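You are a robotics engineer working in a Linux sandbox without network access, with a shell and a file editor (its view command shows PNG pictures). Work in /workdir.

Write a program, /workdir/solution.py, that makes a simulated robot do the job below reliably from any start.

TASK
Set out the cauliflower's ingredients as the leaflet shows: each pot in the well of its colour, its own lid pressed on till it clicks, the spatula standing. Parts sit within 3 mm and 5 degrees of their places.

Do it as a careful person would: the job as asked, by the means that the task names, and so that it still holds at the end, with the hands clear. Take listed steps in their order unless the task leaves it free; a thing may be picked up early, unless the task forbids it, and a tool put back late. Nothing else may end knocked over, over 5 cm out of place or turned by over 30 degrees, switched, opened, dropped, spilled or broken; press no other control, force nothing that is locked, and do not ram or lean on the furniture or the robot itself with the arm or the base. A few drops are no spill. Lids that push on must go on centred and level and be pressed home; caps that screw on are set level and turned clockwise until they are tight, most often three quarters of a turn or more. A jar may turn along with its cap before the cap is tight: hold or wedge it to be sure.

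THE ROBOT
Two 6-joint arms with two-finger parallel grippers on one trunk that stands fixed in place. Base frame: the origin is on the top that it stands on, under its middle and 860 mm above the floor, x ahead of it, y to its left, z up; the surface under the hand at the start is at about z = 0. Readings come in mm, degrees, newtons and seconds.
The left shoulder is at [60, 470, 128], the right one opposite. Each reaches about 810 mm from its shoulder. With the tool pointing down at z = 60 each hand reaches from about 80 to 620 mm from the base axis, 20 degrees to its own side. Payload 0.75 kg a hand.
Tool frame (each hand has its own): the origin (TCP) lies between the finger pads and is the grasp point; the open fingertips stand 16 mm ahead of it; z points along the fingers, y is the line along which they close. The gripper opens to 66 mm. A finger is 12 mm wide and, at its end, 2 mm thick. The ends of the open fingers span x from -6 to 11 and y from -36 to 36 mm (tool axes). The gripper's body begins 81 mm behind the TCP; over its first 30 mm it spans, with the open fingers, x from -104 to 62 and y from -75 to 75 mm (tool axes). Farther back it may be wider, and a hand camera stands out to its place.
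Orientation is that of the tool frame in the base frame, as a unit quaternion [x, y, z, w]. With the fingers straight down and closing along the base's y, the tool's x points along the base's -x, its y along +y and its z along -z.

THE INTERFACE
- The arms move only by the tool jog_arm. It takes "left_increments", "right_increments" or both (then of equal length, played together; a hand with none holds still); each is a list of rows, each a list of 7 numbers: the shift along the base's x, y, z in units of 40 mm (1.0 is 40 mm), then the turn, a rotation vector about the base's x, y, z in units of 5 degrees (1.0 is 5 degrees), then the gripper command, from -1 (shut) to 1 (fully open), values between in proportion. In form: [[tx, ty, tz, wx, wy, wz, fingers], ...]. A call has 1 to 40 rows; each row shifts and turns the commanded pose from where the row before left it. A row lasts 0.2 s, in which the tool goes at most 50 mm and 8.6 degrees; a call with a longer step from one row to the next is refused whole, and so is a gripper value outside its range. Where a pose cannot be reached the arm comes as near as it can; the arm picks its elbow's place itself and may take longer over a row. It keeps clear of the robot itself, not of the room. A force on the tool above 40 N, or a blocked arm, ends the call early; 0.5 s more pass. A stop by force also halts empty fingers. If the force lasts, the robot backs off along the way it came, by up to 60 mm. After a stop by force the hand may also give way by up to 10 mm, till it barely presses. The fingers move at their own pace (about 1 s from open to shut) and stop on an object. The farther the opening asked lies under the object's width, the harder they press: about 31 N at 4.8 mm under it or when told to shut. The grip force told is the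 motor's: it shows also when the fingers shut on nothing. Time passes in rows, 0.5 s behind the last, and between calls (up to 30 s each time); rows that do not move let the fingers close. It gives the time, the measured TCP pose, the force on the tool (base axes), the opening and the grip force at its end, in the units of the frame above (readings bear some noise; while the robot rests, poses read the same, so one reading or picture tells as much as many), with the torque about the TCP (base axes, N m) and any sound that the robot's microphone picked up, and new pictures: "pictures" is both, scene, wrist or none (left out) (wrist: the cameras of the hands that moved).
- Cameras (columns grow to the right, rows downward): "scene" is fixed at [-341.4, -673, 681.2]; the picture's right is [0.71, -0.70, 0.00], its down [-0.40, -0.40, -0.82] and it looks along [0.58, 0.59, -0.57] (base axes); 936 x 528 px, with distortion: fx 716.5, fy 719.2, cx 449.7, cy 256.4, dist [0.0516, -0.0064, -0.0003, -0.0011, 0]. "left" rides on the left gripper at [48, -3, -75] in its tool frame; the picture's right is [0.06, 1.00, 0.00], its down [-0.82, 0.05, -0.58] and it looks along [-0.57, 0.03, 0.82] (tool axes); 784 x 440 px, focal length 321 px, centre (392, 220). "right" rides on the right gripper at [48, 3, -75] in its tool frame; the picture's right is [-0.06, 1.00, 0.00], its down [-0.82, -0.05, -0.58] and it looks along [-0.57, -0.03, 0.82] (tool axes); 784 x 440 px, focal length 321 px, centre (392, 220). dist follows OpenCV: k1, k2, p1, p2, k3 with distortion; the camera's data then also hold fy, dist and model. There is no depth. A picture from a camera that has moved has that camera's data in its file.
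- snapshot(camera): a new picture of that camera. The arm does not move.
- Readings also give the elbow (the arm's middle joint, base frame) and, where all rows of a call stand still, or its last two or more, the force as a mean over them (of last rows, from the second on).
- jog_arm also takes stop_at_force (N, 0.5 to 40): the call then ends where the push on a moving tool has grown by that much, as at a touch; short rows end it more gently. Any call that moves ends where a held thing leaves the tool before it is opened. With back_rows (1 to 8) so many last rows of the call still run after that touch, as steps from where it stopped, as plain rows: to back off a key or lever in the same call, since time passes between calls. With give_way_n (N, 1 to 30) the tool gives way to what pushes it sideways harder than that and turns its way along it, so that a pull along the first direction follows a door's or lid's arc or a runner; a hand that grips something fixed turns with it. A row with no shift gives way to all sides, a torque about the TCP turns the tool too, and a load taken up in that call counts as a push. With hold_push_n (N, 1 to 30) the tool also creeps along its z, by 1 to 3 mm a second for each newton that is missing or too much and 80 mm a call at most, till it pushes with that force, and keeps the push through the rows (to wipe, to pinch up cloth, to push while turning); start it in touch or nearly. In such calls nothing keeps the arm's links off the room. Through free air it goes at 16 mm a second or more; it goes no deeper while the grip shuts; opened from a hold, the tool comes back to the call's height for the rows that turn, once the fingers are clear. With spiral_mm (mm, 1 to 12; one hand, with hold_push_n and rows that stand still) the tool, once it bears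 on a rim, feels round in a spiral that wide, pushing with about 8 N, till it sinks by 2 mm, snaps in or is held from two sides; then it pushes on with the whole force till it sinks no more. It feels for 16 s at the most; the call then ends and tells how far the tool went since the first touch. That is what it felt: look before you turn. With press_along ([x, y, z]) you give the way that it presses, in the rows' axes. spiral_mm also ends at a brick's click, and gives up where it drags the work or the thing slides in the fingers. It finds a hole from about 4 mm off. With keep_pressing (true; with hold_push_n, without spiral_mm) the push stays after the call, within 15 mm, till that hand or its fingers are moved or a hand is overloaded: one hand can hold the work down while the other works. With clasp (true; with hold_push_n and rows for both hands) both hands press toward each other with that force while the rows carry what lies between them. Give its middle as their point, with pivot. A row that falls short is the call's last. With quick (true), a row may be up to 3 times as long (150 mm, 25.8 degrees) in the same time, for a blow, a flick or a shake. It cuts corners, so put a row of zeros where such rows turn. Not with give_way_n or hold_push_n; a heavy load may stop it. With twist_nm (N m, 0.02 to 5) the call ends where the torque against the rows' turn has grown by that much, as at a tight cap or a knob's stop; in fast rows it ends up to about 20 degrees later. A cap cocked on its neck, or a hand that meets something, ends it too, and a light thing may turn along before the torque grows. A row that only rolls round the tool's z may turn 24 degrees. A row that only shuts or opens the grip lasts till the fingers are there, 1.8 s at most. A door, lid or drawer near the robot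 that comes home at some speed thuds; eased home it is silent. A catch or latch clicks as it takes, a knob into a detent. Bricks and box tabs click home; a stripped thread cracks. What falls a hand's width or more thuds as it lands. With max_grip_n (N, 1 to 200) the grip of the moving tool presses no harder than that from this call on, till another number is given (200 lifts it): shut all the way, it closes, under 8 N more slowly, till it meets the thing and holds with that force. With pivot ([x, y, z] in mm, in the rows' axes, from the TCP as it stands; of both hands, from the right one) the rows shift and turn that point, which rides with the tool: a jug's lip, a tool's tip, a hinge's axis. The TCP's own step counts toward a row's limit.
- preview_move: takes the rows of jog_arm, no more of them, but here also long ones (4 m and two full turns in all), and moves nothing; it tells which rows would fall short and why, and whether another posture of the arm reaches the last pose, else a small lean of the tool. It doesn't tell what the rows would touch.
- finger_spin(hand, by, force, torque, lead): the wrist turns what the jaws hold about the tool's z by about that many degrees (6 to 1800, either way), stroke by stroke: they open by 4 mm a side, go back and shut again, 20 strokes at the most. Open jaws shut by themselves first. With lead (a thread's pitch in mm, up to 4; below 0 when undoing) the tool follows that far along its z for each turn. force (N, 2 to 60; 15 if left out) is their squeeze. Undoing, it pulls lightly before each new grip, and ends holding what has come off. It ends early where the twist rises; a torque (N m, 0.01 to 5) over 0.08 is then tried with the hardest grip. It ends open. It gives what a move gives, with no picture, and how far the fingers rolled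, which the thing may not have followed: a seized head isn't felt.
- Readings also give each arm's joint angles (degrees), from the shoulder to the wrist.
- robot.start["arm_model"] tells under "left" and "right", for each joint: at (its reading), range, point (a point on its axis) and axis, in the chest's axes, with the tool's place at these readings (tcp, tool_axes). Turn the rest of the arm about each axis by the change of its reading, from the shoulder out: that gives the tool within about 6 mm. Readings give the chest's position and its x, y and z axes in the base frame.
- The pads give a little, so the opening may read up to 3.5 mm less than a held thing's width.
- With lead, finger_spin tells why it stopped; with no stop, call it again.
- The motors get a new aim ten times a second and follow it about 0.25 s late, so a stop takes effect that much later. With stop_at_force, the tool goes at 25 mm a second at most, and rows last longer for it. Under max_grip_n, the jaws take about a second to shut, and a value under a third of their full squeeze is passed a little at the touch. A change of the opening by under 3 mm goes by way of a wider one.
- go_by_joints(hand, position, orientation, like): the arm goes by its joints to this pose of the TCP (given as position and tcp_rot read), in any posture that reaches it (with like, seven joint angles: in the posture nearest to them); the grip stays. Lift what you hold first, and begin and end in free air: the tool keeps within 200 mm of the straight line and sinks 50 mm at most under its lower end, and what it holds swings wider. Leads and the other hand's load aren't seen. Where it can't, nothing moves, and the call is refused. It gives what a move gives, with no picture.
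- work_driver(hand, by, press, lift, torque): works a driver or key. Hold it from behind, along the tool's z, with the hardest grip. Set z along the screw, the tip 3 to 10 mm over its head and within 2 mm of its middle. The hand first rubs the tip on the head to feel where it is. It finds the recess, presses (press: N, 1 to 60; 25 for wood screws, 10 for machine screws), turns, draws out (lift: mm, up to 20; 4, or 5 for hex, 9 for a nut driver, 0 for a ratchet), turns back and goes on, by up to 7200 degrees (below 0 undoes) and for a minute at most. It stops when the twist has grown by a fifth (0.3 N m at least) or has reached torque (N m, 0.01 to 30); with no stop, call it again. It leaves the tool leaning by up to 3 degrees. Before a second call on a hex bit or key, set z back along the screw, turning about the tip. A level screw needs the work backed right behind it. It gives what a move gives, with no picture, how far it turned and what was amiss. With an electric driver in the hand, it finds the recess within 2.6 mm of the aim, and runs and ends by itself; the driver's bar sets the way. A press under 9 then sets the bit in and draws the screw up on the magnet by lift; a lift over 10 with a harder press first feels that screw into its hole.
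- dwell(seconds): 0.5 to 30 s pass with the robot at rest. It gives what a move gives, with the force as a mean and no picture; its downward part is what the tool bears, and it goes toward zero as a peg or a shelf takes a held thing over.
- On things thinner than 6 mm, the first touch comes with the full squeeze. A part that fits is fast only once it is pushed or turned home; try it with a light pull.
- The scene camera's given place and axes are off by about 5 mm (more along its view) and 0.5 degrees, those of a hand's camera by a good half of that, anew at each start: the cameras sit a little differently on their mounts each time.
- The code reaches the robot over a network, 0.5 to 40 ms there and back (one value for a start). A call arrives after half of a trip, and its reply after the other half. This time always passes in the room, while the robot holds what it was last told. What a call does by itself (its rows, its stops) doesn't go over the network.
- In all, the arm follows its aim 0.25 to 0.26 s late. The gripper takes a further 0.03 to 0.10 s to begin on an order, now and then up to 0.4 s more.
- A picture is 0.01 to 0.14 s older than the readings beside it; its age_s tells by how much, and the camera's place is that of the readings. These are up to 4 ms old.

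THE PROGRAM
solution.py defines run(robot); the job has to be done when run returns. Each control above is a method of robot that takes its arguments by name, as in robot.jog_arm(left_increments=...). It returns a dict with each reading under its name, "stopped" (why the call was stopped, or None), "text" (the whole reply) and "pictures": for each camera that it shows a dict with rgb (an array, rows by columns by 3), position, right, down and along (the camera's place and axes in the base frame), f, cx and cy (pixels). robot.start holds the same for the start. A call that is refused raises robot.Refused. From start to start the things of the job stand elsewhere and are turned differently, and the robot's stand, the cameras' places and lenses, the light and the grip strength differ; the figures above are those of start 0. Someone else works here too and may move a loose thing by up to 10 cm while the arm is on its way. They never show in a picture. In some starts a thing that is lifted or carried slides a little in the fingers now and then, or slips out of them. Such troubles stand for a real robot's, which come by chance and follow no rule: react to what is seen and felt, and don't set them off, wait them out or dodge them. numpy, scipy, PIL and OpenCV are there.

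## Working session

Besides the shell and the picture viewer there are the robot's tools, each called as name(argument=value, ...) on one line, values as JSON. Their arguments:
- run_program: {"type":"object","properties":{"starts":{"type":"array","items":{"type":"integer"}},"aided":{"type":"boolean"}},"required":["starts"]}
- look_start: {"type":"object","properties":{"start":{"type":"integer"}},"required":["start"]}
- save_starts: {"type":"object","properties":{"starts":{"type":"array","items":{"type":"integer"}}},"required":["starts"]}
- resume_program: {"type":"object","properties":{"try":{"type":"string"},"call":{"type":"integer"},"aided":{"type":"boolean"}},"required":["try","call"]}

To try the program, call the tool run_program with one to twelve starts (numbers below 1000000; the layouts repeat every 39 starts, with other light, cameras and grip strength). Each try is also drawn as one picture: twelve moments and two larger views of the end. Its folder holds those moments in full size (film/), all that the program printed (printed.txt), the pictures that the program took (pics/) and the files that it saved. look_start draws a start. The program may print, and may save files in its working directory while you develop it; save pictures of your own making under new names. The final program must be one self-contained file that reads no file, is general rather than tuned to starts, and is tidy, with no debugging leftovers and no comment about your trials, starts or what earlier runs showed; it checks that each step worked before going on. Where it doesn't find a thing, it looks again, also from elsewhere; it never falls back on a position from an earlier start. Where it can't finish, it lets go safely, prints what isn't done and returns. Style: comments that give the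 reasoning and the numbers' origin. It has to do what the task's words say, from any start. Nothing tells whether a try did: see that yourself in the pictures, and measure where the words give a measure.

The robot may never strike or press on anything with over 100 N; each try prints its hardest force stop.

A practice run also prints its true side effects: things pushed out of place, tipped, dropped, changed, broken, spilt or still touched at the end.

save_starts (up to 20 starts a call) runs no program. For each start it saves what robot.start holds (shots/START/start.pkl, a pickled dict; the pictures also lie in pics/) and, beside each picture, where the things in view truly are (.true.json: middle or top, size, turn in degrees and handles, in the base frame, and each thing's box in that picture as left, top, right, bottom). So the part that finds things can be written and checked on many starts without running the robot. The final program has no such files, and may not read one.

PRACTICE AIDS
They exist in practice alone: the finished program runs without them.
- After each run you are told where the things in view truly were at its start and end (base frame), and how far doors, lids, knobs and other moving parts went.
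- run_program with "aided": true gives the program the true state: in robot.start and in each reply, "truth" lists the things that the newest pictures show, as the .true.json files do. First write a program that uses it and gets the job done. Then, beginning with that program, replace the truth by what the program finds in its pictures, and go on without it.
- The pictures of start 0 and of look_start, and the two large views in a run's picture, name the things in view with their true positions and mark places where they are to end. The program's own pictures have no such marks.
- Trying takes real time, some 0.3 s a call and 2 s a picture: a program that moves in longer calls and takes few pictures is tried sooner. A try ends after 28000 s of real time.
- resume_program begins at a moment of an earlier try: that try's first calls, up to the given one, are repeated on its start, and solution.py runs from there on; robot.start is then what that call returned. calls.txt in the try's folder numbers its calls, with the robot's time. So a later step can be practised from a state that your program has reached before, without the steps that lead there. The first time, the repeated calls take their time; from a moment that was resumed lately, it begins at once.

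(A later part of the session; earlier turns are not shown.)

run_program(starts=[72,73,74,75,76,77,78,79,80,81,82,83], aided=true)

```text
start 72: the program ran to its end; ended at 825 s after 369 calls; force stops 0; side effects: none; picture: runs/026_start72/film.png
truly, at the start (base frame, mm): orange parmesan pot middle [135.0, 273.0, 20.0], turned 110.0 degrees; yellow butter pot middle [485.0, 323.0, 20.0], turned -93.0 degrees; teal oil pot middle [352.0, 398.0, 32.0], turned -38.0 degrees; purple garlic pot middle [196.0, 91.0, 32.0], turned 18.0 degrees; blue salt pot middle [201.0, 405.0, 32.0], turned -2.0 degrees; red pepper pot middle [422.0, 431.0, 32.0], turned 86.0 degrees; green herbs pot middle [471.0, 178.0, 20.0], turned 23.0 degrees; pink mini spatula middle [405.0, -320.0, 75.0], turned -90.0 degrees; orange parmesan lid middle [139.0, -236.0, 8.0], turned 127.0 degrees; yellow butter lid middle [339.0, -250.0, 20.0], turned 15.0 degrees; teal oil lid middle [150.0, -79.0, 8.0], turned 107.0 degrees; purple garlic lid middle [265.0, -180.0, 20.0], turned -114.0 degrees; blue salt lid middle [202.0, -318.0, 20.0], turned 145.0 degrees; red pepper lid middle [459.0, -56.0, 14.0], turned -63.0 degrees; green herbs lid middle [430.0, -211.0, 20.0], turned -130.0 degrees; walnut prep block middle [320.0, 50.0, 30.0], turned -90.0 degrees
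truly, at the end (base frame, mm): orange parmesan pot middle [368.0, 162.0, 52.0], turned 135.0 degrees; yellow butter pot middle [368.0, 83.0, 52.0], turned -138.0 degrees; teal oil pot middle [368.0, 7.0, 52.0], turned -72.0 degrees; purple garlic pot middle [368.0, -67.0, 52.0], turned 23.0 degrees; blue salt pot middle [281.0, 125.0, 52.0], turned -44.0 degrees; red pepper pot middle [281.0, 46.0, 52.0], turned 86.0 degrees; green herbs pot middle [280.0, -25.0, 52.0], turned 3.0 degrees; pink mini spatula middle [276.0, -83.0, 95.0], turned -90.0 degrees; orange parmesan lid middle [368.0, 162.0, 74.0], turned -174.0 degrees; yellow butter lid middle [368.0, 83.0, 74.0], turned 26.0 degrees; teal oil lid middle [368.0, 7.0, 74.0], turned 141.0 degrees; purple garlic lid middle [368.0, -67.0, 74.0], turned -120.0 degrees; blue salt lid middle [281.0, 125.0, 74.0], turned 151.0 degrees; red pepper lid middle [281.0, 46.0, 74.0], turned -15.0 degrees; green herbs lid middle [280.0, -25.0, 74.0], turned -100.0 degrees; teaspoon middle [275.0, -480.0, 7.0], turned -86.0 degrees
truly, parts that move: hot plate dial turns from 0 (shut) to -240 (open) degrees: -0 at the start, -0 to -0 on the way, -0 at the end; dial turns from 0 (shut) to 355 (open) degrees: 0 at the start, 0 to 0 on the way, 0 at the end
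Trouble: the right arm fell short: stopped in row 16 (right hand): the held thing left the tool; the commanded pose is now the measured one
Trouble: the right arm fell short: stopped in row 11 (right hand): the held thing left the tool; the commanded pose is now the measured one
Trouble: the right arm fell short: stopped in row 8 (right hand): the held thing left the tool; the commanded pose is now the measured one
All parts are in their places.

start 73: the program ran to its end; ended at 896 s after 373 calls; force stops 0; side effects: none; picture: runs/026_start73/film.png
truly, at the start (base frame, mm): orange parmesan pot middle [264.0, 387.0, 32.0], turned 68.0 degrees; yellow butter pot middle [430.0, 314.0, 20.0], turned -24.0 degrees; teal oil pot middle [339.0, 255.0, 32.0], turned -71.0 degrees; purple garlic pot middle [444.0, 109.0, 17.0], turned -90.0 degrees; blue salt pot middle [381.0, 409.0, 32.0], turned -134.0 degrees; red pepper pot middle [165.0, 314.0, 32.0], turned 125.0 degrees; green herbs pot middle [168.0, 240.0, 32.0], turned 100.0 degrees; pink mini spatula middle [355.0, -370.0, 75.0], turned -90.0 degrees; orange parmesan lid middle [97.0, -211.0, 8.0], turned 48.0 degrees; yellow butter lid middle [448.0, -387.0, 8.0], turned -88.0 degrees; teal oil lid middle [236.0, -330.0, 20.0], turned 155.0 degrees; purple garlic lid middle [387.0, -316.0, 20.0], turned -31.0 degrees; blue salt lid middle [176.0, -197.0, 20.0], turned -4.0 degrees; red pepper lid middle [120.0, -342.0, 8.0], turned -74.0 degrees; green herbs lid middle [144.0, -66.0, 20.0], turned -93.0 degrees; walnut prep block middle [270.0, 0.0, 30.0], turned -90.0 degrees
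truly, at the end (base frame, mm): orange parmesan pot middle [319.0, 112.0, 52.0], turned 9.0 degrees; yellow butter pot middle [319.0, 32.0, 52.0], turned -64.0 degrees; teal oil pot middle [318.0, -44.0, 52.0], turned -91.0 degrees; purple garlic pot middle [319.0, -116.0, 52.0], turned 48.0 degrees; blue salt pot middle [230.0, 76.0, 52.0], turned -139.0 degrees; red pepper pot middle [230.0, -3.0, 52.0], turned 110.0 degrees; green herbs pot middle [230.0, -75.0, 52.0], turned 84.0 degrees; pink mini spatula middle [225.0, -132.0, 95.0], turned 90.0 degrees; orange parmesan lid middle [319.0, 112.0, 74.0], turned -21.0 degrees; yellow butter lid middle [319.0, 32.0, 74.0], turned -48.0 degrees; teal oil lid middle [318.0, -44.0, 74.0], turned 176.0 degrees; purple garlic lid middle [319.0, -116.0, 74.0], turned 20.0 degrees; blue salt lid middle [230.0, 76.0, 74.0], turned 1.0 degrees; red pepper lid middle [230.0, -3.0, 74.0], turned -63.0 degrees; green herbs lid middle [230.0, -75.0, 74.0], turned -38.0 degrees; steel pot middle [385.0, 635.0, 139.0], turned -90.0 degrees
truly, parts that move: dial turns from 0 (shut) to 355 (open) degrees: 0 at the start, 0 to 0 on the way, 0 at the end
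Trouble: test drop of pink spatula
All parts are in their places.

start 74: the program ran to its end; ended at 1161 s after 465 calls; force stops 0; side effects: none; picture: runs/026_start74/film.png
truly, at the start (base frame, mm): orange parmesan pot middle [147.0, 283.0, 20.0], turned 43.0 degrees; yellow butter pot middle [240.0, 302.0, 32.0], turned -131.0 degrees; teal oil pot middle [379.0, 426.0, 32.0], turned 111.0 degrees; purple garlic pot middle [470.0, 195.0, 20.0], turned -164.0 degrees; blue salt pot middle [472.0, 350.0, 20.0], turned -15.0 degrees; red pepper pot middle [308.0, 456.0, 32.0], turned -25.0 degrees; green herbs pot middle [365.0, 307.0, 32.0], turned -92.0 degrees; pink mini spatula middle [405.0, -320.0, 75.0], turned -90.0 degrees; orange parmesan lid middle [260.0, -190.0, 20.0], turned 103.0 degrees; yellow butter lid middle [179.0, -338.0, 15.0], turned -152.0 degrees; teal oil lid middle [158.0, -210.0, 8.0], turned -64.0 degrees; purple garlic lid middle [376.0, -235.0, 20.0], turned 86.0 degrees; blue salt lid middle [149.0, -100.0, 8.0], turned -61.0 degrees; red pepper lid middle [319.0, -295.0, 20.0], turned -70.0 degrees; green herbs lid middle [464.0, -120.0, 11.0], turned -101.0 degrees; walnut prep block middle [320.0, 50.0, 30.0], turned -90.0 degrees
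truly, at the end (base frame, mm): orange parmesan pot middle [368.0, 162.0, 52.0], turned 58.0 degrees; yellow butter pot middle [369.0, 82.0, 52.0], turned -137.0 degrees; teal oil pot middle [369.0, 6.0, 52.0], turned 93.0 degrees; purple garlic pot middle [369.0, -66.0, 52.0], turned 177.0 degrees; blue salt pot middle [280.0, 126.0, 52.0], turned -55.0 degrees; red pepper pot middle [280.0, 46.0, 52.0], turned -90.0 degrees; green herbs pot middle [281.0, -25.0, 52.0], turned -123.0 degrees; pink mini spatula middle [245.0, -217.0, 18.0], turned 175.0 degrees; orange parmesan lid middle [368.0, 162.0, 74.0], turned 118.0 degrees; yellow butter lid middle [369.0, 82.0, 74.0], turned 86.0 degrees; teal oil lid middle [369.0, 6.0, 74.0], turned -44.0 degrees; purple garlic lid middle [369.0, -66.0, 74.0], turned 62.0 degrees; blue salt lid middle [280.0, 126.0, 74.0], turned -41.0 degrees; red pepper lid middle [280.0, 46.0, 74.0], turned -41.0 degrees; green herbs lid middle [281.0, -25.0, 74.0], turned -41.0 degrees; teaspoon middle [275.0, -480.0, 7.0], turned -86.0 degrees
truly, parts that move: hot plate dial turns from 0 (shut) to -240 (open) degrees: -0 at the start, -0 to -0 on the way, -0 at the end; dial turns from 0 (shut) to 355 (open) degrees: 0 at the start, 0 to 0 on the way, 0 at the end
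Trouble: the left arm fell short: stopped in row 11 (left hand): the held thing left the tool; the commanded pose is now the measured one
Trouble: test drop of pink spatula
Trouble: no way to take the pink spatula from where it is
Trouble: no way to take the pink spatula from where it is
Trouble: no way to take the pink spatula from where it is
Not done: pink spatula

start 75: the program ran to its end; ended at 944 s after 392 calls; force stops 0; side effects: none; picture: runs/026_start75/film.png
truly, at the start (base frame, mm): orange parmesan pot middle [396.0, 266.0, 32.0], turned 36.0 degrees; yellow butter pot middle [245.0, 159.0, 32.0], turned 38.0 degrees; teal oil pot middle [491.0, 242.0, 20.0], turned -89.0 degrees; purple garlic pot middle [163.0, 240.0, 20.0], turned 5.0 degrees; blue salt pot middle [192.0, -25.0, 32.0], turned -91.0 degrees; red pepper pot middle [135.0, 164.0, 20.0], turned 122.0 degrees; green herbs pot middle [256.0, 312.0, 32.0], turned -15.0 degrees; pink mini spatula middle [405.0, -420.0, 75.0], turned -90.0 degrees; orange parmesan lid middle [355.0, -278.0, 20.0], turned 55.0 degrees; yellow butter lid middle [331.0, -362.0, 20.0], turned -59.0 degrees; purple garlic lid middle [477.0, -288.0, 8.0], turned 156.0 degrees; blue salt lid middle [459.0, -440.0, 16.0], turned 142.0 degrees; red pepper lid middle [195.0, -108.0, 20.0], turned -15.0 degrees; green herbs lid middle [221.0, -452.0, 20.0], turned -102.0 degrees; walnut prep block middle [320.0, -50.0, 30.0], turned -90.0 degrees; ingredient board middle [320.0, -50.0, 17.0], turned -90.0 degrees
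truly, at the end (base frame, mm): orange parmesan pot middle [368.0, 63.0, 52.0], turned 5.0 degrees; yellow butter pot middle [369.0, -17.0, 52.0], turned 38.0 degrees; teal oil pot middle [368.0, -94.0, 52.0], turned -118.0 degrees; purple garlic pot middle [368.0, -165.0, 52.0], turned -16.0 degrees; blue salt pot middle [281.0, 25.0, 52.0], turned -71.0 degrees; red pepper pot middle [281.0, -54.0, 52.0], turned 142.0 degrees; green herbs pot middle [280.0, -125.0, 52.0], turned -32.0 degrees; pink mini spatula middle [370.0, -335.0, 18.0], turned -134.0 degrees; orange parmesan lid middle [368.0, 63.0, 74.0], turned 85.0 degrees; yellow butter lid middle [369.0, -17.0, 74.0], turned 0.0 degrees; teal oil lid middle [368.0, -94.0, 74.0], turned -4.0 degrees; purple garlic lid middle [368.0, -165.0, 74.0], turned -139.0 degrees; blue salt lid middle [281.0, 25.0, 74.0], turned -163.0 degrees; red pepper lid middle [280.0, -55.0, 74.0], turned 25.0 degrees; green herbs lid middle [280.0, -125.0, 74.0], turned -53.0 degrees; steel pot middle [435.0, 585.0, 139.0], turned -90.0 degrees
truly, parts that move: hot plate dial turns from 0 (shut) to -240 (open) degrees: -0 at the start, -0 to -0 on the way, -0 at the end; dial turns from 0 (shut) to 355 (open) degrees: 0 at the start, 0 to 0 on the way, 0 at the end
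Trouble: test drop of pink spatula
Trouble: no way to take the pink spatula from where it is
Trouble: no way to take the pink spatula from where it is
Trouble: no way to take the pink spatula from where it is
Not done: pink spatula

start 76: the program ran to its end; ended at 1116 s after 487 calls; force stops 0; side effects: none; picture: runs/026_start76/film.png
truly, at the start (base frame, mm): orange parmesan pot middle [234.0, 401.0, 32.0], turned -128.0 degrees; yellow butter pot middle [375.0, 94.0, 25.0], turned -12.0 degrees; teal oil pot middle [340.0, 210.0, 32.0], turned -75.0 degrees; purple garlic pot middle [65.0, 207.0, 20.0], turned 114.0 degrees; blue salt pot middle [371.0, 308.0, 26.0], turned -47.0 degrees; red pepper pot middle [98.0, 338.0, 32.0], turned -124.0 degrees; green herbs pot middle [186.0, 211.0, 32.0], turned 99.0 degrees; pink mini spatula middle [305.0, -370.0, 75.0], turned -90.0 degrees; orange parmesan lid middle [329.0, -210.0, 20.0], turned 115.0 degrees; yellow butter lid middle [194.0, -397.0, 20.0], turned 65.0 degrees; teal oil lid middle [364.0, -358.0, 14.0], turned -168.0 degrees; purple garlic lid middle [215.0, -294.0, 20.0], turned 9.0 degrees; blue salt lid middle [99.0, -278.0, 20.0], turned 81.0 degrees; red pepper lid middle [375.0, -295.0, 8.0], turned -88.0 degrees; ingredient leaflet middle [510.0, 0.0, 133.0], turned -90.0 degrees; walnut prep block middle [220.0, 0.0, 30.0], turned -90.0 degrees
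truly, at the end (base frame, mm): orange parmesan pot middle [269.0, 112.0, 52.0], turned 173.0 degrees; yellow butter pot middle [269.0, 32.0, 52.0], turned -61.0 degrees; teal oil pot middle [268.0, -43.0, 52.0], turned -110.0 degrees; purple garlic pot middle [268.0, -116.0, 52.0], turned 139.0 degrees; blue salt pot middle [180.0, 75.0, 52.0], turned -112.0 degrees; red pepper pot middle [180.0, -4.0, 52.0], turned -119.0 degrees; green herbs pot middle [180.0, -74.0, 52.0], turned 94.0 degrees; pink mini spatula middle [304.0, -270.0, 23.0], turned -92.0 degrees; orange parmesan lid middle [269.0, 112.0, 74.0], turned 150.0 degrees; yellow butter lid middle [269.0, 32.0, 74.0], turned 86.0 degrees; teal oil lid middle [268.0, -43.0, 74.0], turned -108.0 degrees; purple garlic lid middle [268.0, -116.0, 74.0], turned -1.0 degrees; blue salt lid middle [180.0, 75.0, 74.0], turned 76.0 degrees; red pepper lid middle [180.0, -4.0, 74.0], turned -33.0 degrees; green herbs lid middle [180.0, -74.0, 74.0], turned -162.0 degrees; steel pot middle [335.0, 635.0, 139.0], turned -90.0 degrees
truly, parts that move: dial turns from 0 (shut) to 355 (open) degrees: 0 at the start, 0 to 0 on the way, 0 at the end
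Trouble: the right arm fell short: stopped in row 16 (right hand): the held thing left the tool; the commanded pose is now the measured one
Trouble: test drop of pink spatula
Trouble: the pink spatula is no longer where it was
Trouble: the pink spatula is no longer where it was
Trouble: the pink spatula is no longer where it was
Trouble: the pink spatula is no longer where it was
Trouble: the pink spatula is no longer where it was
Trouble: the pink spatula is no longer where it was
Trouble: the pink spatula is no longer where it was
Trouble: the pink spatula is no longer where it was
Trouble: the pink spatula is no longer where it was
Trouble: the pink spatula is no longer where it was
Trouble: the pink spatula is no longer where it was
Trouble: the pink spatula is no longer where it was
Trouble: the pink spatula is no longer where it was
Trouble: the pink spatula is no longer where it was
Not done: pink spatula

start 77: the program ran to its end; ended at 859 s after 392 calls; force stops 0; side effects: none; picture: runs/026_start77/film.png
truly, at the start (base frame, mm): orange parmesan pot middle [160.0, 136.0, 25.0], turned 43.0 degrees; yellow butter pot middle [404.0, 194.0, 32.0], turned 75.0 degrees; teal oil pot middle [307.0, 204.0, 32.0], turned -107.0 degrees; purple garlic pot middle [392.0, 298.0, 32.0], turned -133.0 degrees; blue salt pot middle [197.0, 248.0, 32.0], turned 0.0 degrees; red pepper pot middle [472.0, 174.0, 20.0], turned -107.0 degrees; green herbs pot middle [477.0, 75.0, 20.0], turned 24.0 degrees; pink mini spatula middle [405.0, -420.0, 75.0], turned -90.0 degrees; orange parmesan lid middle [244.0, -453.0, 20.0], turned -148.0 degrees; yellow butter lid middle [136.0, -273.0, 8.0], turned -141.0 degrees; teal oil lid middle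 [220.0, -373.0, 20.0], turned 99.0 degrees; purple garlic lid middle [239.0, -268.0, 20.0], turned -174.0 degrees; blue salt lid middle [502.0, -332.0, 8.0], turned 108.0 degrees; red pepper lid middle [459.0, -224.0, 14.0], turned -71.0 degrees; green herbs lid middle [374.0, -244.0, 20.0], turned 10.0 degrees; walnut prep block middle [320.0, -50.0, 30.0], turned -90.0 degrees
truly, at the end (base frame, mm): orange parmesan pot middle [368.0, 63.0, 52.0], turned 52.0 degrees; yellow butter pot middle [367.0, -18.0, 52.0], turned 54.0 degrees; teal oil pot middle [369.0, -95.0, 52.0], turned -96.0 degrees; purple garlic pot middle [369.0, -167.0, 52.0], turned 168.0 degrees; blue salt pot middle [281.0, 25.0, 52.0], turned -1.0 degrees; red pepper pot middle [280.0, -55.0, 52.0], turned -127.0 degrees; green herbs pot middle [281.0, -126.0, 52.0], turned -11.0 degrees; pink mini spatula middle [369.0, -334.0, 18.0], turned 42.0 degrees; orange parmesan lid middle [368.0, 63.0, 74.0], turned -98.0 degrees; yellow butter lid middle [367.0, -18.0, 74.0], turned -152.0 degrees; teal oil lid middle [369.0, -95.0, 74.0], turned 114.0 degrees; purple garlic lid middle [369.0, -167.0, 74.0], turned -170.0 degrees; blue salt lid middle [281.0, 25.0, 74.0], turned 159.0 degrees; red pepper lid middle [280.0, -55.0, 74.0], turned 35.0 degrees; green herbs lid middle [281.0, -126.0, 74.0], turned 9.0 degrees; steel pot middle [435.0, 585.0, 139.0], turned -90.0 degrees
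truly, parts that move: hot plate dial turns from 0 (shut) to -240 (open) degrees: -0 at the start, -0 to -0 on the way, -0 at the end
Trouble: test drop of pink spatula
Trouble: no way to take the pink spatula from where it is
Trouble: no way to take the pink spatula from where it is
Trouble: the pink spatula has slipped out
Trouble in letting go: the right arm fell short: stopped in row 1 (right hand): the held thing left the tool; the commanded pose is now the measured one
Trouble: no way to take the pink spatula from where it is
Trouble: no way to take the pink spatula from where it is
Not done: pink spatula

start 78: the program ran to its end; ended at 841 s after 389 calls; force stops 0; side effects: none; picture: runs/026_start78/film.png
truly, at the start (base frame, mm): orange parmesan pot middle [326.0, 204.0, 32.0], turned 95.0 degrees; yellow butter pot middle [419.0, 200.0, 26.0], turned 125.0 degrees; teal oil pot middle [117.0, 351.0, 20.0], turned 101.0 degrees; purple garlic pot middle [378.0, 352.0, 32.0], turned 17.0 degrees; blue salt pot middle [248.0, 223.0, 32.0], turned 101.0 degrees; red pepper pot middle [189.0, 326.0, 32.0], turned -166.0 degrees; green herbs pot middle [105.0, 207.0, 17.0], turned 87.0 degrees; orange parmesan lid middle [256.0, -210.0, 20.0], turned 162.0 degrees; yellow butter lid middle [114.0, -197.0, 8.0], turned -152.0 degrees; teal oil lid middle [206.0, -285.0, 20.0], turned 178.0 degrees; purple garlic lid middle [423.0, -147.0, 8.0], turned 124.0 degrees; blue salt lid middle [353.0, -297.0, 20.0], turned 73.0 degrees; red pepper lid middle [101.0, -311.0, 8.0], turned -86.0 degrees; green herbs lid middle [148.0, -88.0, 20.0], turned -177.0 degrees; small mixing bowl middle [375.0, -535.0, 39.0], turned -90.0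 degrees; teaspoon middle [225.0, -530.0, 7.0], turned -86.0 degrees
truly, at the end (base frame, mm): orange parmesan pot middle [318.0, 113.0, 52.0], turned 74.0 degrees; yellow butter pot middle [319.0, 32.0, 52.0], turned 65.0 degrees; teal oil pot middle [319.0, -43.0, 52.0], turned -145.0 degrees; purple garlic pot middle [319.0, -117.0, 52.0], turned -43.0 degrees; blue salt pot middle [231.0, 75.0, 52.0], turned 91.0 degrees; red pepper pot middle [231.0, -4.0, 52.0], turned 169.0 degrees; green herbs pot middle [230.0, -76.0, 52.0], turned -113.0 degrees; pink mini spatula middle [319.0, -255.0, 18.0], turned 46.0 degrees; orange parmesan lid middle [318.0, 113.0, 74.0], turned 141.0 degrees; yellow butter lid middle [319.0, 32.0, 74.0], turned -111.0 degrees; teal oil lid middle [319.0, -43.0, 74.0], turned -173.0 degrees; purple garlic lid middle [319.0, -117.0, 74.0], turned 163.0 degrees; blue salt lid middle [231.0, 75.0, 74.0], turned -162.0 degrees; red pepper lid middle [231.0, -4.0, 74.0], turned -81.0 degrees; green herbs lid middle [230.0, -76.0, 74.0], turned -127.0 degrees; steel pot middle [385.0, 635.0, 139.0], turned -90.0 degrees
truly, parts that move: hot plate dial turns from 0 (shut) to -240 (open) degrees: -0 at the start, -0 to -0 on the way, -0 at the end
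Trouble: test drop of pink spatula
Trouble: no way to take the pink spatula from where it is
Trouble: no way to take the pink spatula from where it is
Trouble: no way to take the pink spatula from where it is
Trouble: no way to take the pink spatula from where it is
Trouble: no way to take the pink spatula from where it is
Not done: pink spatula

start 79: the program ran to its end; ended at 1245 s after 475 calls; force stops 0; side effects: none; picture: runs/026_start79/film.png
truly, at the start (base frame, mm): orange parmesan pot middle [419.0, 431.0, 32.0], turned 30.0 degrees; yellow butter pot middle [494.0, 258.0, 22.0], turned 86.0 degrees; teal oil pot middle [291.0, 457.0, 32.0], turned 7.0 degrees; purple garlic pot middle [151.0, 343.0, 20.0], turned -55.0 degrees; blue salt pot middle [223.0, 410.0, 32.0], turned 119.0 degrees; red pepper pot middle [270.0, 338.0, 32.0], turned 109.0 degrees; green herbs pot middle [491.0, 116.0, 17.0], turned 93.0 degrees; pink mini spatula middle [405.0, -320.0, 75.0], turned -90.0 degrees; orange parmesan lid middle [235.0, -162.0, 20.0], turned -90.0 degrees; teal oil lid middle [202.0, -323.0, 20.0], turned 134.0 degrees; blue salt lid middle [475.0, -158.0, 8.0], turned 81.0 degrees; red pepper lid middle [300.0, -327.0, 20.0], turned 65.0 degrees; green herbs lid middle [262.0, -239.0, 20.0], turned -56.0 degrees; walnut prep block middle [320.0, 50.0, 30.0], turned -90.0 degrees; ingredient board middle [320.0, 50.0, 17.0], turned -90.0 degrees; ingredient leaflet middle [615.0, 44.0, 133.0], turned -89.0 degrees
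truly, at the end (base frame, mm): orange parmesan pot middle [369.0, 162.0, 52.0], turned 45.0 degrees; yellow butter pot middle [369.0, 82.0, 52.0], turned -98.0 degrees; teal oil pot middle [369.0, 7.0, 52.0], turned -37.0 degrees; purple garlic pot middle [368.0, -66.0, 52.0], turned -55.0 degrees; blue salt pot middle [279.0, 124.0, 52.0], turned 79.0 degrees; red pepper pot middle [280.0, 46.0, 52.0], turned 79.0 degrees; green herbs pot middle [281.0, -25.0, 52.0], turned -97.0 degrees; pink mini spatula middle [402.0, -249.0, 33.0], turned 87.0 degrees; orange parmesan lid middle [369.0, 162.0, 74.0], turned -50.0 degrees; yellow butter lid middle [369.0, 82.0, 74.0], turned 27.0 degrees; teal oil lid middle [369.0, 7.0, 74.0], turned 124.0 degrees; purple garlic lid middle [368.0, -66.0, 74.0], turned -81.0 degrees; blue salt lid middle [279.0, 124.0, 74.0], turned 146.0 degrees; red pepper lid middle [280.0, 46.0, 74.0], turned 110.0 degrees; green herbs lid middle [281.0, -25.0, 74.0], turned -45.0 degrees; small mixing bowl middle [425.0, -485.0, 39.0], turned -90.0 degrees
truly, parts that move: hot plate dial turns from 0 (shut) to -240 (open) degrees: -0 at the start, -0 to -0 on the way, -0 at the end; dial turns from 0 (shut) to 355 (open) degrees: 0 at the start, 0 to 0 on the way, 0 at the end
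Trouble: the teal lid is no longer where it was
Trouble: test drop of pink spatula
Trouble: the pink spatula is no longer where it was
Trouble: the pink spatula is no longer where it was
Trouble: the pink spatula is no longer where it was
Trouble: the pink spatula is no longer where it was
Trouble: the pink spatula is no longer where it was
Trouble: the pink spatula is no longer where it was
Trouble: the pink spatula is no longer where it was
Trouble: the pink spatula is no longer where it was
Trouble: the pink spatula is no longer where it was
Trouble: the pink spatula is no longer where it was
Trouble: the pink spatula is no longer where it was
Trouble: the pink spatula is no longer where it was
Trouble: the pink spatula is no longer where it was
Trouble: the pink spatula is no longer where it was
Not done: pink spatula

start 80: the program ran to its end; ended at 1125 s after 429 calls; force stops 0; side effects: none; picture: runs/026_start80/film.png
truly, at the start (base frame, mm): orange parmesan pot middle [45.0, 214.0, 20.0], turned 128.0 degrees; yellow butter pot middle [58.0, 299.0, 20.0], turned 119.0 degrees; teal oil pot middle [347.0, 374.0, 32.0], turned 80.0 degrees; purple garlic pot middle [290.0, 233.0, 32.0], turned 10.0 degrees; blue salt pot middle [164.0, 237.0, 32.0], turned 62.0 degrees; red pepper pot middle [376.0, 276.0, 20.0], turned -160.0 degrees; green herbs pot middle [285.0, 309.0, 32.0], turned 134.0 degrees; pink mini spatula middle [305.0, -370.0, 75.0], turned -90.0 degrees; orange parmesan lid middle [229.0, -203.0, 20.0], turned -88.0 degrees; yellow butter lid middle [274.0, -314.0, 20.0], turned -113.0 degrees; teal oil lid middle [81.0, -283.0, 16.0], turned 10.0 degrees; purple garlic lid middle [78.0, -139.0, 13.0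], turned -118.0 degrees; blue salt lid middle [385.0, -357.0, 8.0], turned -133.0 degrees; red pepper lid middle [161.0, -367.0, 20.0], turned -154.0 degrees; green herbs lid middle [312.0, -229.0, 20.0], turned -145.0 degrees; walnut prep block middle [220.0, 0.0, 30.0], turned -90.0 degrees
truly, at the end (base frame, mm): orange parmesan pot middle [268.0, 113.0, 52.0], turned 158.0 degrees; yellow butter pot middle [268.0, 33.0, 52.0], turned 149.0 degrees; teal oil pot middle [269.0, -44.0, 52.0], turned 64.0 degrees; purple garlic pot middle [269.0, -115.0, 52.0], turned -15.0 degrees; blue salt pot middle [180.0, 76.0, 52.0], turned 57.0 degrees; red pepper pot middle [181.0, -4.0, 52.0], turned 156.0 degrees; green herbs pot middle [181.0, -74.0, 52.0], turned 99.0 degrees; pink mini spatula middle [295.0, -237.0, 23.0], turned -93.0 degrees; orange parmesan lid middle [268.0, 113.0, 74.0], turned -72.0 degrees; yellow butter lid middle [268.0, 33.0, 74.0], turned -119.0 degrees; teal oil lid middle [269.0, -44.0, 74.0], turned -103.0 degrees; purple garlic lid middle [269.0, -115.0, 74.0], turned -73.0 degrees; blue salt lid middle [180.0, 76.0, 74.0], turned -28.0 degrees; red pepper lid middle [181.0, -4.0, 74.0], turned -129.0 degrees; green herbs lid middle [181.0, -74.0, 74.0], turned -110.0 degrees; steel pot middle [335.0, 635.0, 139.0], turned -90.0 degrees
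truly, parts that move: hot plate dial turns from 0 (shut) to -240 (open) degrees: -0 at the start, -0 to -0 on the way, -0 at the end; dial turns from 0 (shut) to 355 (open) degrees: 0 at the start, 0 to 0 on the way, 0 at the end
Trouble: test drop of pink spatula
Trouble: the pink spatula is no longer where it was
Trouble: the pink spatula is no longer where it was
Trouble: the pink spatula is no longer where it was
Trouble: the pink spatula is no longer where it was
Trouble: the pink spatula is no longer where it was
Trouble: the pink spatula is no longer where it was
Trouble: the pink spatula is no longer where it was
Trouble: the pink spatula is no longer where it was
Trouble: the pink spatula is no longer where it was
Trouble: the pink spatula is no longer where it was
Trouble: the pink spatula is no longer where it was
Trouble: the pink spatula is no longer where it was
Trouble: the pink spatula is no longer where it was
Trouble: the pink spatula is no longer where it was
Not done: pink spatula

start 81: the program ran to its end; ended at 1502 s after 511 calls; force stops 0; side effects: none; picture: runs/026_start81/film.png
truly, at the start (base frame, mm): orange parmesan pot middle [138.0, 247.0, 20.0], turned 125.0 degrees; yellow butter pot middle [313.0, 420.0, 32.0], turned -47.0 degrees; teal oil pot middle [259.0, 268.0, 32.0], turned -106.0 degrees; purple garlic pot middle [406.0, 406.0, 32.0], turned -108.0 degrees; blue salt pot middle [199.0, 394.0, 32.0], turned 79.0 degrees; red pepper pot middle [498.0, 194.0, 17.0], turned 91.0 degrees; green herbs pot middle [370.0, 272.0, 32.0], turned -18.0 degrees; pink mini spatula middle [405.0, -320.0, 75.0], turned -90.0 degrees; orange parmesan lid middle [164.0, -192.0, 11.0], turned 166.0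 degrees; yellow butter lid middle [462.0, -312.0, 15.0], turned 118.0 degrees; teal oil lid middle [151.0, -293.0, 8.0], turned -8.0 degrees; purple garlic lid middle [289.0, -213.0, 20.0], turned -155.0 degrees; blue salt lid middle [433.0, -214.0, 20.0], turned 61.0 degrees; red pepper lid middle [448.0, -60.0, 20.0], turned -147.0 degrees; green herbs lid middle [258.0, -316.0, 20.0], turned 119.0 degrees; walnut prep block middle [320.0, 50.0, 30.0], turned -90.0 degrees
truly, at the end (base frame, mm): orange parmesan pot middle [369.0, 162.0, 52.0], turned 146.0 degrees; yellow butter pot middle [369.0, 82.0, 52.0], turned -81.0 degrees; teal oil pot middle [368.0, 6.0, 52.0], turned 174.0 degrees; purple garlic pot middle [368.0, -65.0, 52.0], turned -164.0 degrees; blue salt pot middle [281.0, 124.0, 52.0], turned 50.0 degrees; red pepper pot middle [280.0, 46.0, 52.0], turned -31.0 degrees; green herbs pot middle [280.0, -25.0, 52.0], turned -48.0 degrees; pink mini spatula middle [368.0, -206.0, 18.0], turned -135.0 degrees; orange parmesan lid middle [369.0, 162.0, 74.0], turned -70.0 degrees; yellow butter lid middle [369.0, 82.0, 74.0], turned -157.0 degrees; teal oil lid middle [368.0, 6.0, 74.0], turned -8.0 degrees; purple garlic lid middle [368.0, -65.0, 74.0], turned -145.0 degrees; blue salt lid middle [281.0, 124.0, 74.0], turned 147.0 degrees; red pepper lid middle [280.0, 46.0, 74.0], turned -107.0 degrees; green herbs lid middle [280.0, -25.0, 74.0], turned 139.0 degrees; teaspoon middle [275.0, -480.0, 7.0], turned -86.0 degrees
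truly, parts that move: hot plate dial turns from 0 (shut) to -240 (open) degrees: -0 at the start, -0 to -0 on the way, -0 at the end
Trouble: the teal pot has slid too far in the fingers
Trouble: test drop of pink spatula
Trouble: the pink spatula is not to be found
Trouble: the pink spatula is not to be found
Trouble: the pink spatula is not to be found
Trouble: the pink spatula is not to be found
Trouble: the pink spatula is not to be found
Not done: pink spatula

start 82: the program ran to its end; ended at 1017 s after 455 calls; force stops 0; side effects: none; picture: runs/026_start82/film.png
truly, at the start (base frame, mm): orange parmesan pot middle [472.0, 377.0, 26.0], turned 135.0 degrees; yellow butter pot middle [343.0, 270.0, 32.0], turned -84.0 degrees; teal oil pot middle [469.0, 186.0, 26.0], turned -133.0 degrees; purple garlic pot middle [232.0, 349.0, 32.0], turned -58.0 degrees; blue salt pot middle [354.0, 352.0, 32.0], turned -114.0 degrees; red pepper pot middle [168.0, 277.0, 20.0], turned 142.0 degrees; green herbs pot middle [146.0, 197.0, 17.0], turned 90.0 degrees; pink mini spatula middle [405.0, -320.0, 75.0], turned -90.0 degrees; orange parmesan lid middle [213.0, -347.0, 20.0], turned 96.0 degrees; yellow butter lid middle [262.0, -265.0, 20.0], turned 17.0 degrees; teal oil lid middle [158.0, -211.0, 8.0], turned 179.0 degrees; purple garlic lid middle [170.0, -280.0, 8.0], turned -34.0 degrees; blue salt lid middle [232.0, -169.0, 20.0], turned 84.0 degrees; red pepper lid middle [404.0, -173.0, 20.0], turned 165.0 degrees; green herbs lid middle [479.0, -206.0, 8.0], turned 179.0 degrees; walnut prep block middle [320.0, 50.0, 30.0], turned -90.0 degrees
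truly, at the end (base frame, mm): orange parmesan pot middle [368.0, 163.0, 52.0], turned 90.0 degrees; yellow butter pot middle [369.0, 83.0, 52.0], turned -99.0 degrees; teal oil pot middle [369.0, 6.0, 52.0], turned 163.0 degrees; purple garlic pot middle [368.0, -67.0, 52.0], turned -88.0 degrees; blue salt pot middle [281.0, 125.0, 52.0], turned -153.0 degrees; red pepper pot middle [280.0, 45.0, 52.0], turned 142.0 degrees; green herbs pot middle [281.0, -25.0, 52.0], turned 25.0 degrees; pink mini spatula middle [275.0, -82.0, 95.0], turned 91.0 degrees; orange parmesan lid middle [368.0, 163.0, 74.0], turned 134.0 degrees; yellow butter lid middle [369.0, 83.0, 74.0], turned 67.0 degrees; teal oil lid middle [369.0, 6.0, 74.0], turned -161.0 degrees; purple garlic lid middle [368.0, -67.0, 74.0], turned 16.0 degrees; blue salt lid middle [281.0, 125.0, 74.0], turned 94.0 degrees; red pepper lid middle [280.0, 45.0, 74.0], turned -161.0 degrees; green herbs lid middle [281.0, -25.0, 74.0], turned -111.0 degrees; small mixing bowl middle [425.0, -485.0, 39.0], turned -90.0 degrees
truly, parts that move: hot plate dial turns from 0 (shut) to -240 (open) degrees: -0 at the start, -0 to -0 on the way, -0 at the end; dial turns from 0 (shut) to 355 (open) degrees: 0 at the start, 0 to 0 on the way, 0 at the end
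Trouble: the right arm fell short: stopped in row 15 (right hand): the held thing left the tool; the commanded pose is now the measured one
Trouble: test drop of pink spatula
Trouble: no way to take the pink spatula from where it is
All parts are in their places.

start 83: the program ran to its end; ended at 1041 s after 424 calls; force stops 0; side effects: none; picture: runs/026_start83/film.png
truly, at the start (base frame, mm): orange parmesan pot middle [211.0, 333.0, 32.0], turned -165.0 degrees; yellow butter pot middle [426.0, 235.0, 32.0], turned 103.0 degrees; teal oil pot middle [469.0, 320.0, 26.0], turned 142.0 degrees; purple garlic pot middle [280.0, 290.0, 32.0], turned 115.0 degrees; blue salt pot middle [139.0, 147.0, 20.0], turned -80.0 degrees; red pepper pot middle [332.0, 220.0, 32.0], turned 161.0 degrees; green herbs pot middle [156.0, 247.0, 20.0], turned -112.0 degrees; pink mini spatula middle [405.0, -420.0, 75.0], turned -90.0 degrees; orange parmesan lid middle [145.0, -314.0, 8.0], turned -78.0 degrees; yellow butter lid middle [365.0, -288.0, 20.0], turned 171.0 degrees; teal oil lid middle [345.0, -396.0, 20.0], turned -56.0 degrees; purple garlic lid middle [493.0, -427.0, 8.0], turned -27.0 degrees; red pepper lid middle [298.0, -315.0, 20.0], turned 69.0 degrees; green herbs lid middle [257.0, -416.0, 20.0], turned -26.0 degrees; walnut prep block middle [320.0, -50.0, 30.0], turned -90.0 degrees; ingredient board middle [320.0, -50.0, 17.0], turned -90.0 degrees
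truly, at the end (base frame, mm): orange parmesan pot middle [367.0, 61.0, 52.0], turned 175.0 degrees; yellow butter pot middle [368.0, -19.0, 52.0], turned 73.0 degrees; teal oil pot middle [368.0, -94.0, 52.0], turned 65.0 degrees; purple garlic pot middle [369.0, -167.0, 52.0], turned 62.0 degrees; blue salt pot middle [280.0, 26.0, 52.0], turned -60.0 degrees; red pepper pot middle [280.0, -55.0, 52.0], turned 141.0 degrees; green herbs pot middle [281.0, -124.0, 52.0], turned -148.0 degrees; pink mini spatula middle [324.0, -304.0, 18.0], turned -135.0 degrees; orange parmesan lid middle [367.0, 61.0, 74.0], turned -68.0 degrees; yellow butter lid middle [368.0, -19.0, 74.0], turned -159.0 degrees; teal oil lid middle [368.0, -94.0, 74.0], turned -14.0 degrees; purple garlic lid middle [369.0, -167.0, 74.0], turned -12.0 degrees; blue salt lid middle [280.0, 26.0, 74.0], turned -8.0 degrees; red pepper lid middle [280.0, -55.0, 74.0], turned 99.0 degrees; green herbs lid middle [281.0, -124.0, 74.0], turned 13.0 degrees; steel pot middle [435.0, 585.0, 139.0], turned -90.0 degrees
truly, parts that move: hot plate dial turns from 0 (shut) to -240 (open) degrees: -0 at the start, -0 to -0 on the way, -0 at the end; dial turns from 0 (shut) to 355 (open) degrees: 0 at the start, 0 to 0 on the way, 0 at the end
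Trouble: the right arm fell short: stopped in row 15 (right hand): the held thing left the tool; the commanded pose is now the measured one
Trouble: test drop of pink spatula
Trouble: the right arm fell short: stopped in row 36 (right hand): the held thing left the tool; the commanded pose is now the measured one
Trouble: no way to take the pink spatula from where it is
Trouble: no way to take the pink spatula from where it is
Trouble: the pink spatula is no longer where it was
Trouble: the right arm fell short: stopped in row 21 (right hand): the held thing left the tool; the commanded pose is now the measured one
Trouble: no way to take the pink spatula from where it is
Not done: pink spatula
```

```bash
cd /workdir && ls && md5sum solution.py dev/final_025.py && wc -l src/* && diff -r src /tmp/src_025 && echo same && cat build.sh
```

```text
__pycache__
build.sh
dev
pics
runs
shots
solution.py
src
start0
tab.py
417ef7b80b2c8a3ef03a4a7a61775fc0  solution.py
59e4f50cc206abc13413b1d11f37ff4d  dev/final_025.py
   148 src/10_base.py
   294 src/20_vision.py
   364 src/30_arm.py
   464 src/40_parts.py
   348 src/50_plan.py
   604 src/60_job.py
     7 src/90_run.py
  2229 total
same
#!/bin/bash
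# build.sh: development build; build.sh final: strips the lines marked #dbg
cd /workdir
if [ "$1" = final ]; then cat src/*.py | grep -v '#dbg$' > solution.py; else cat src/*.py dev/dbg.py > solution.py; fi
python3 -m py_compile solution.py && wc -l solution.py
```

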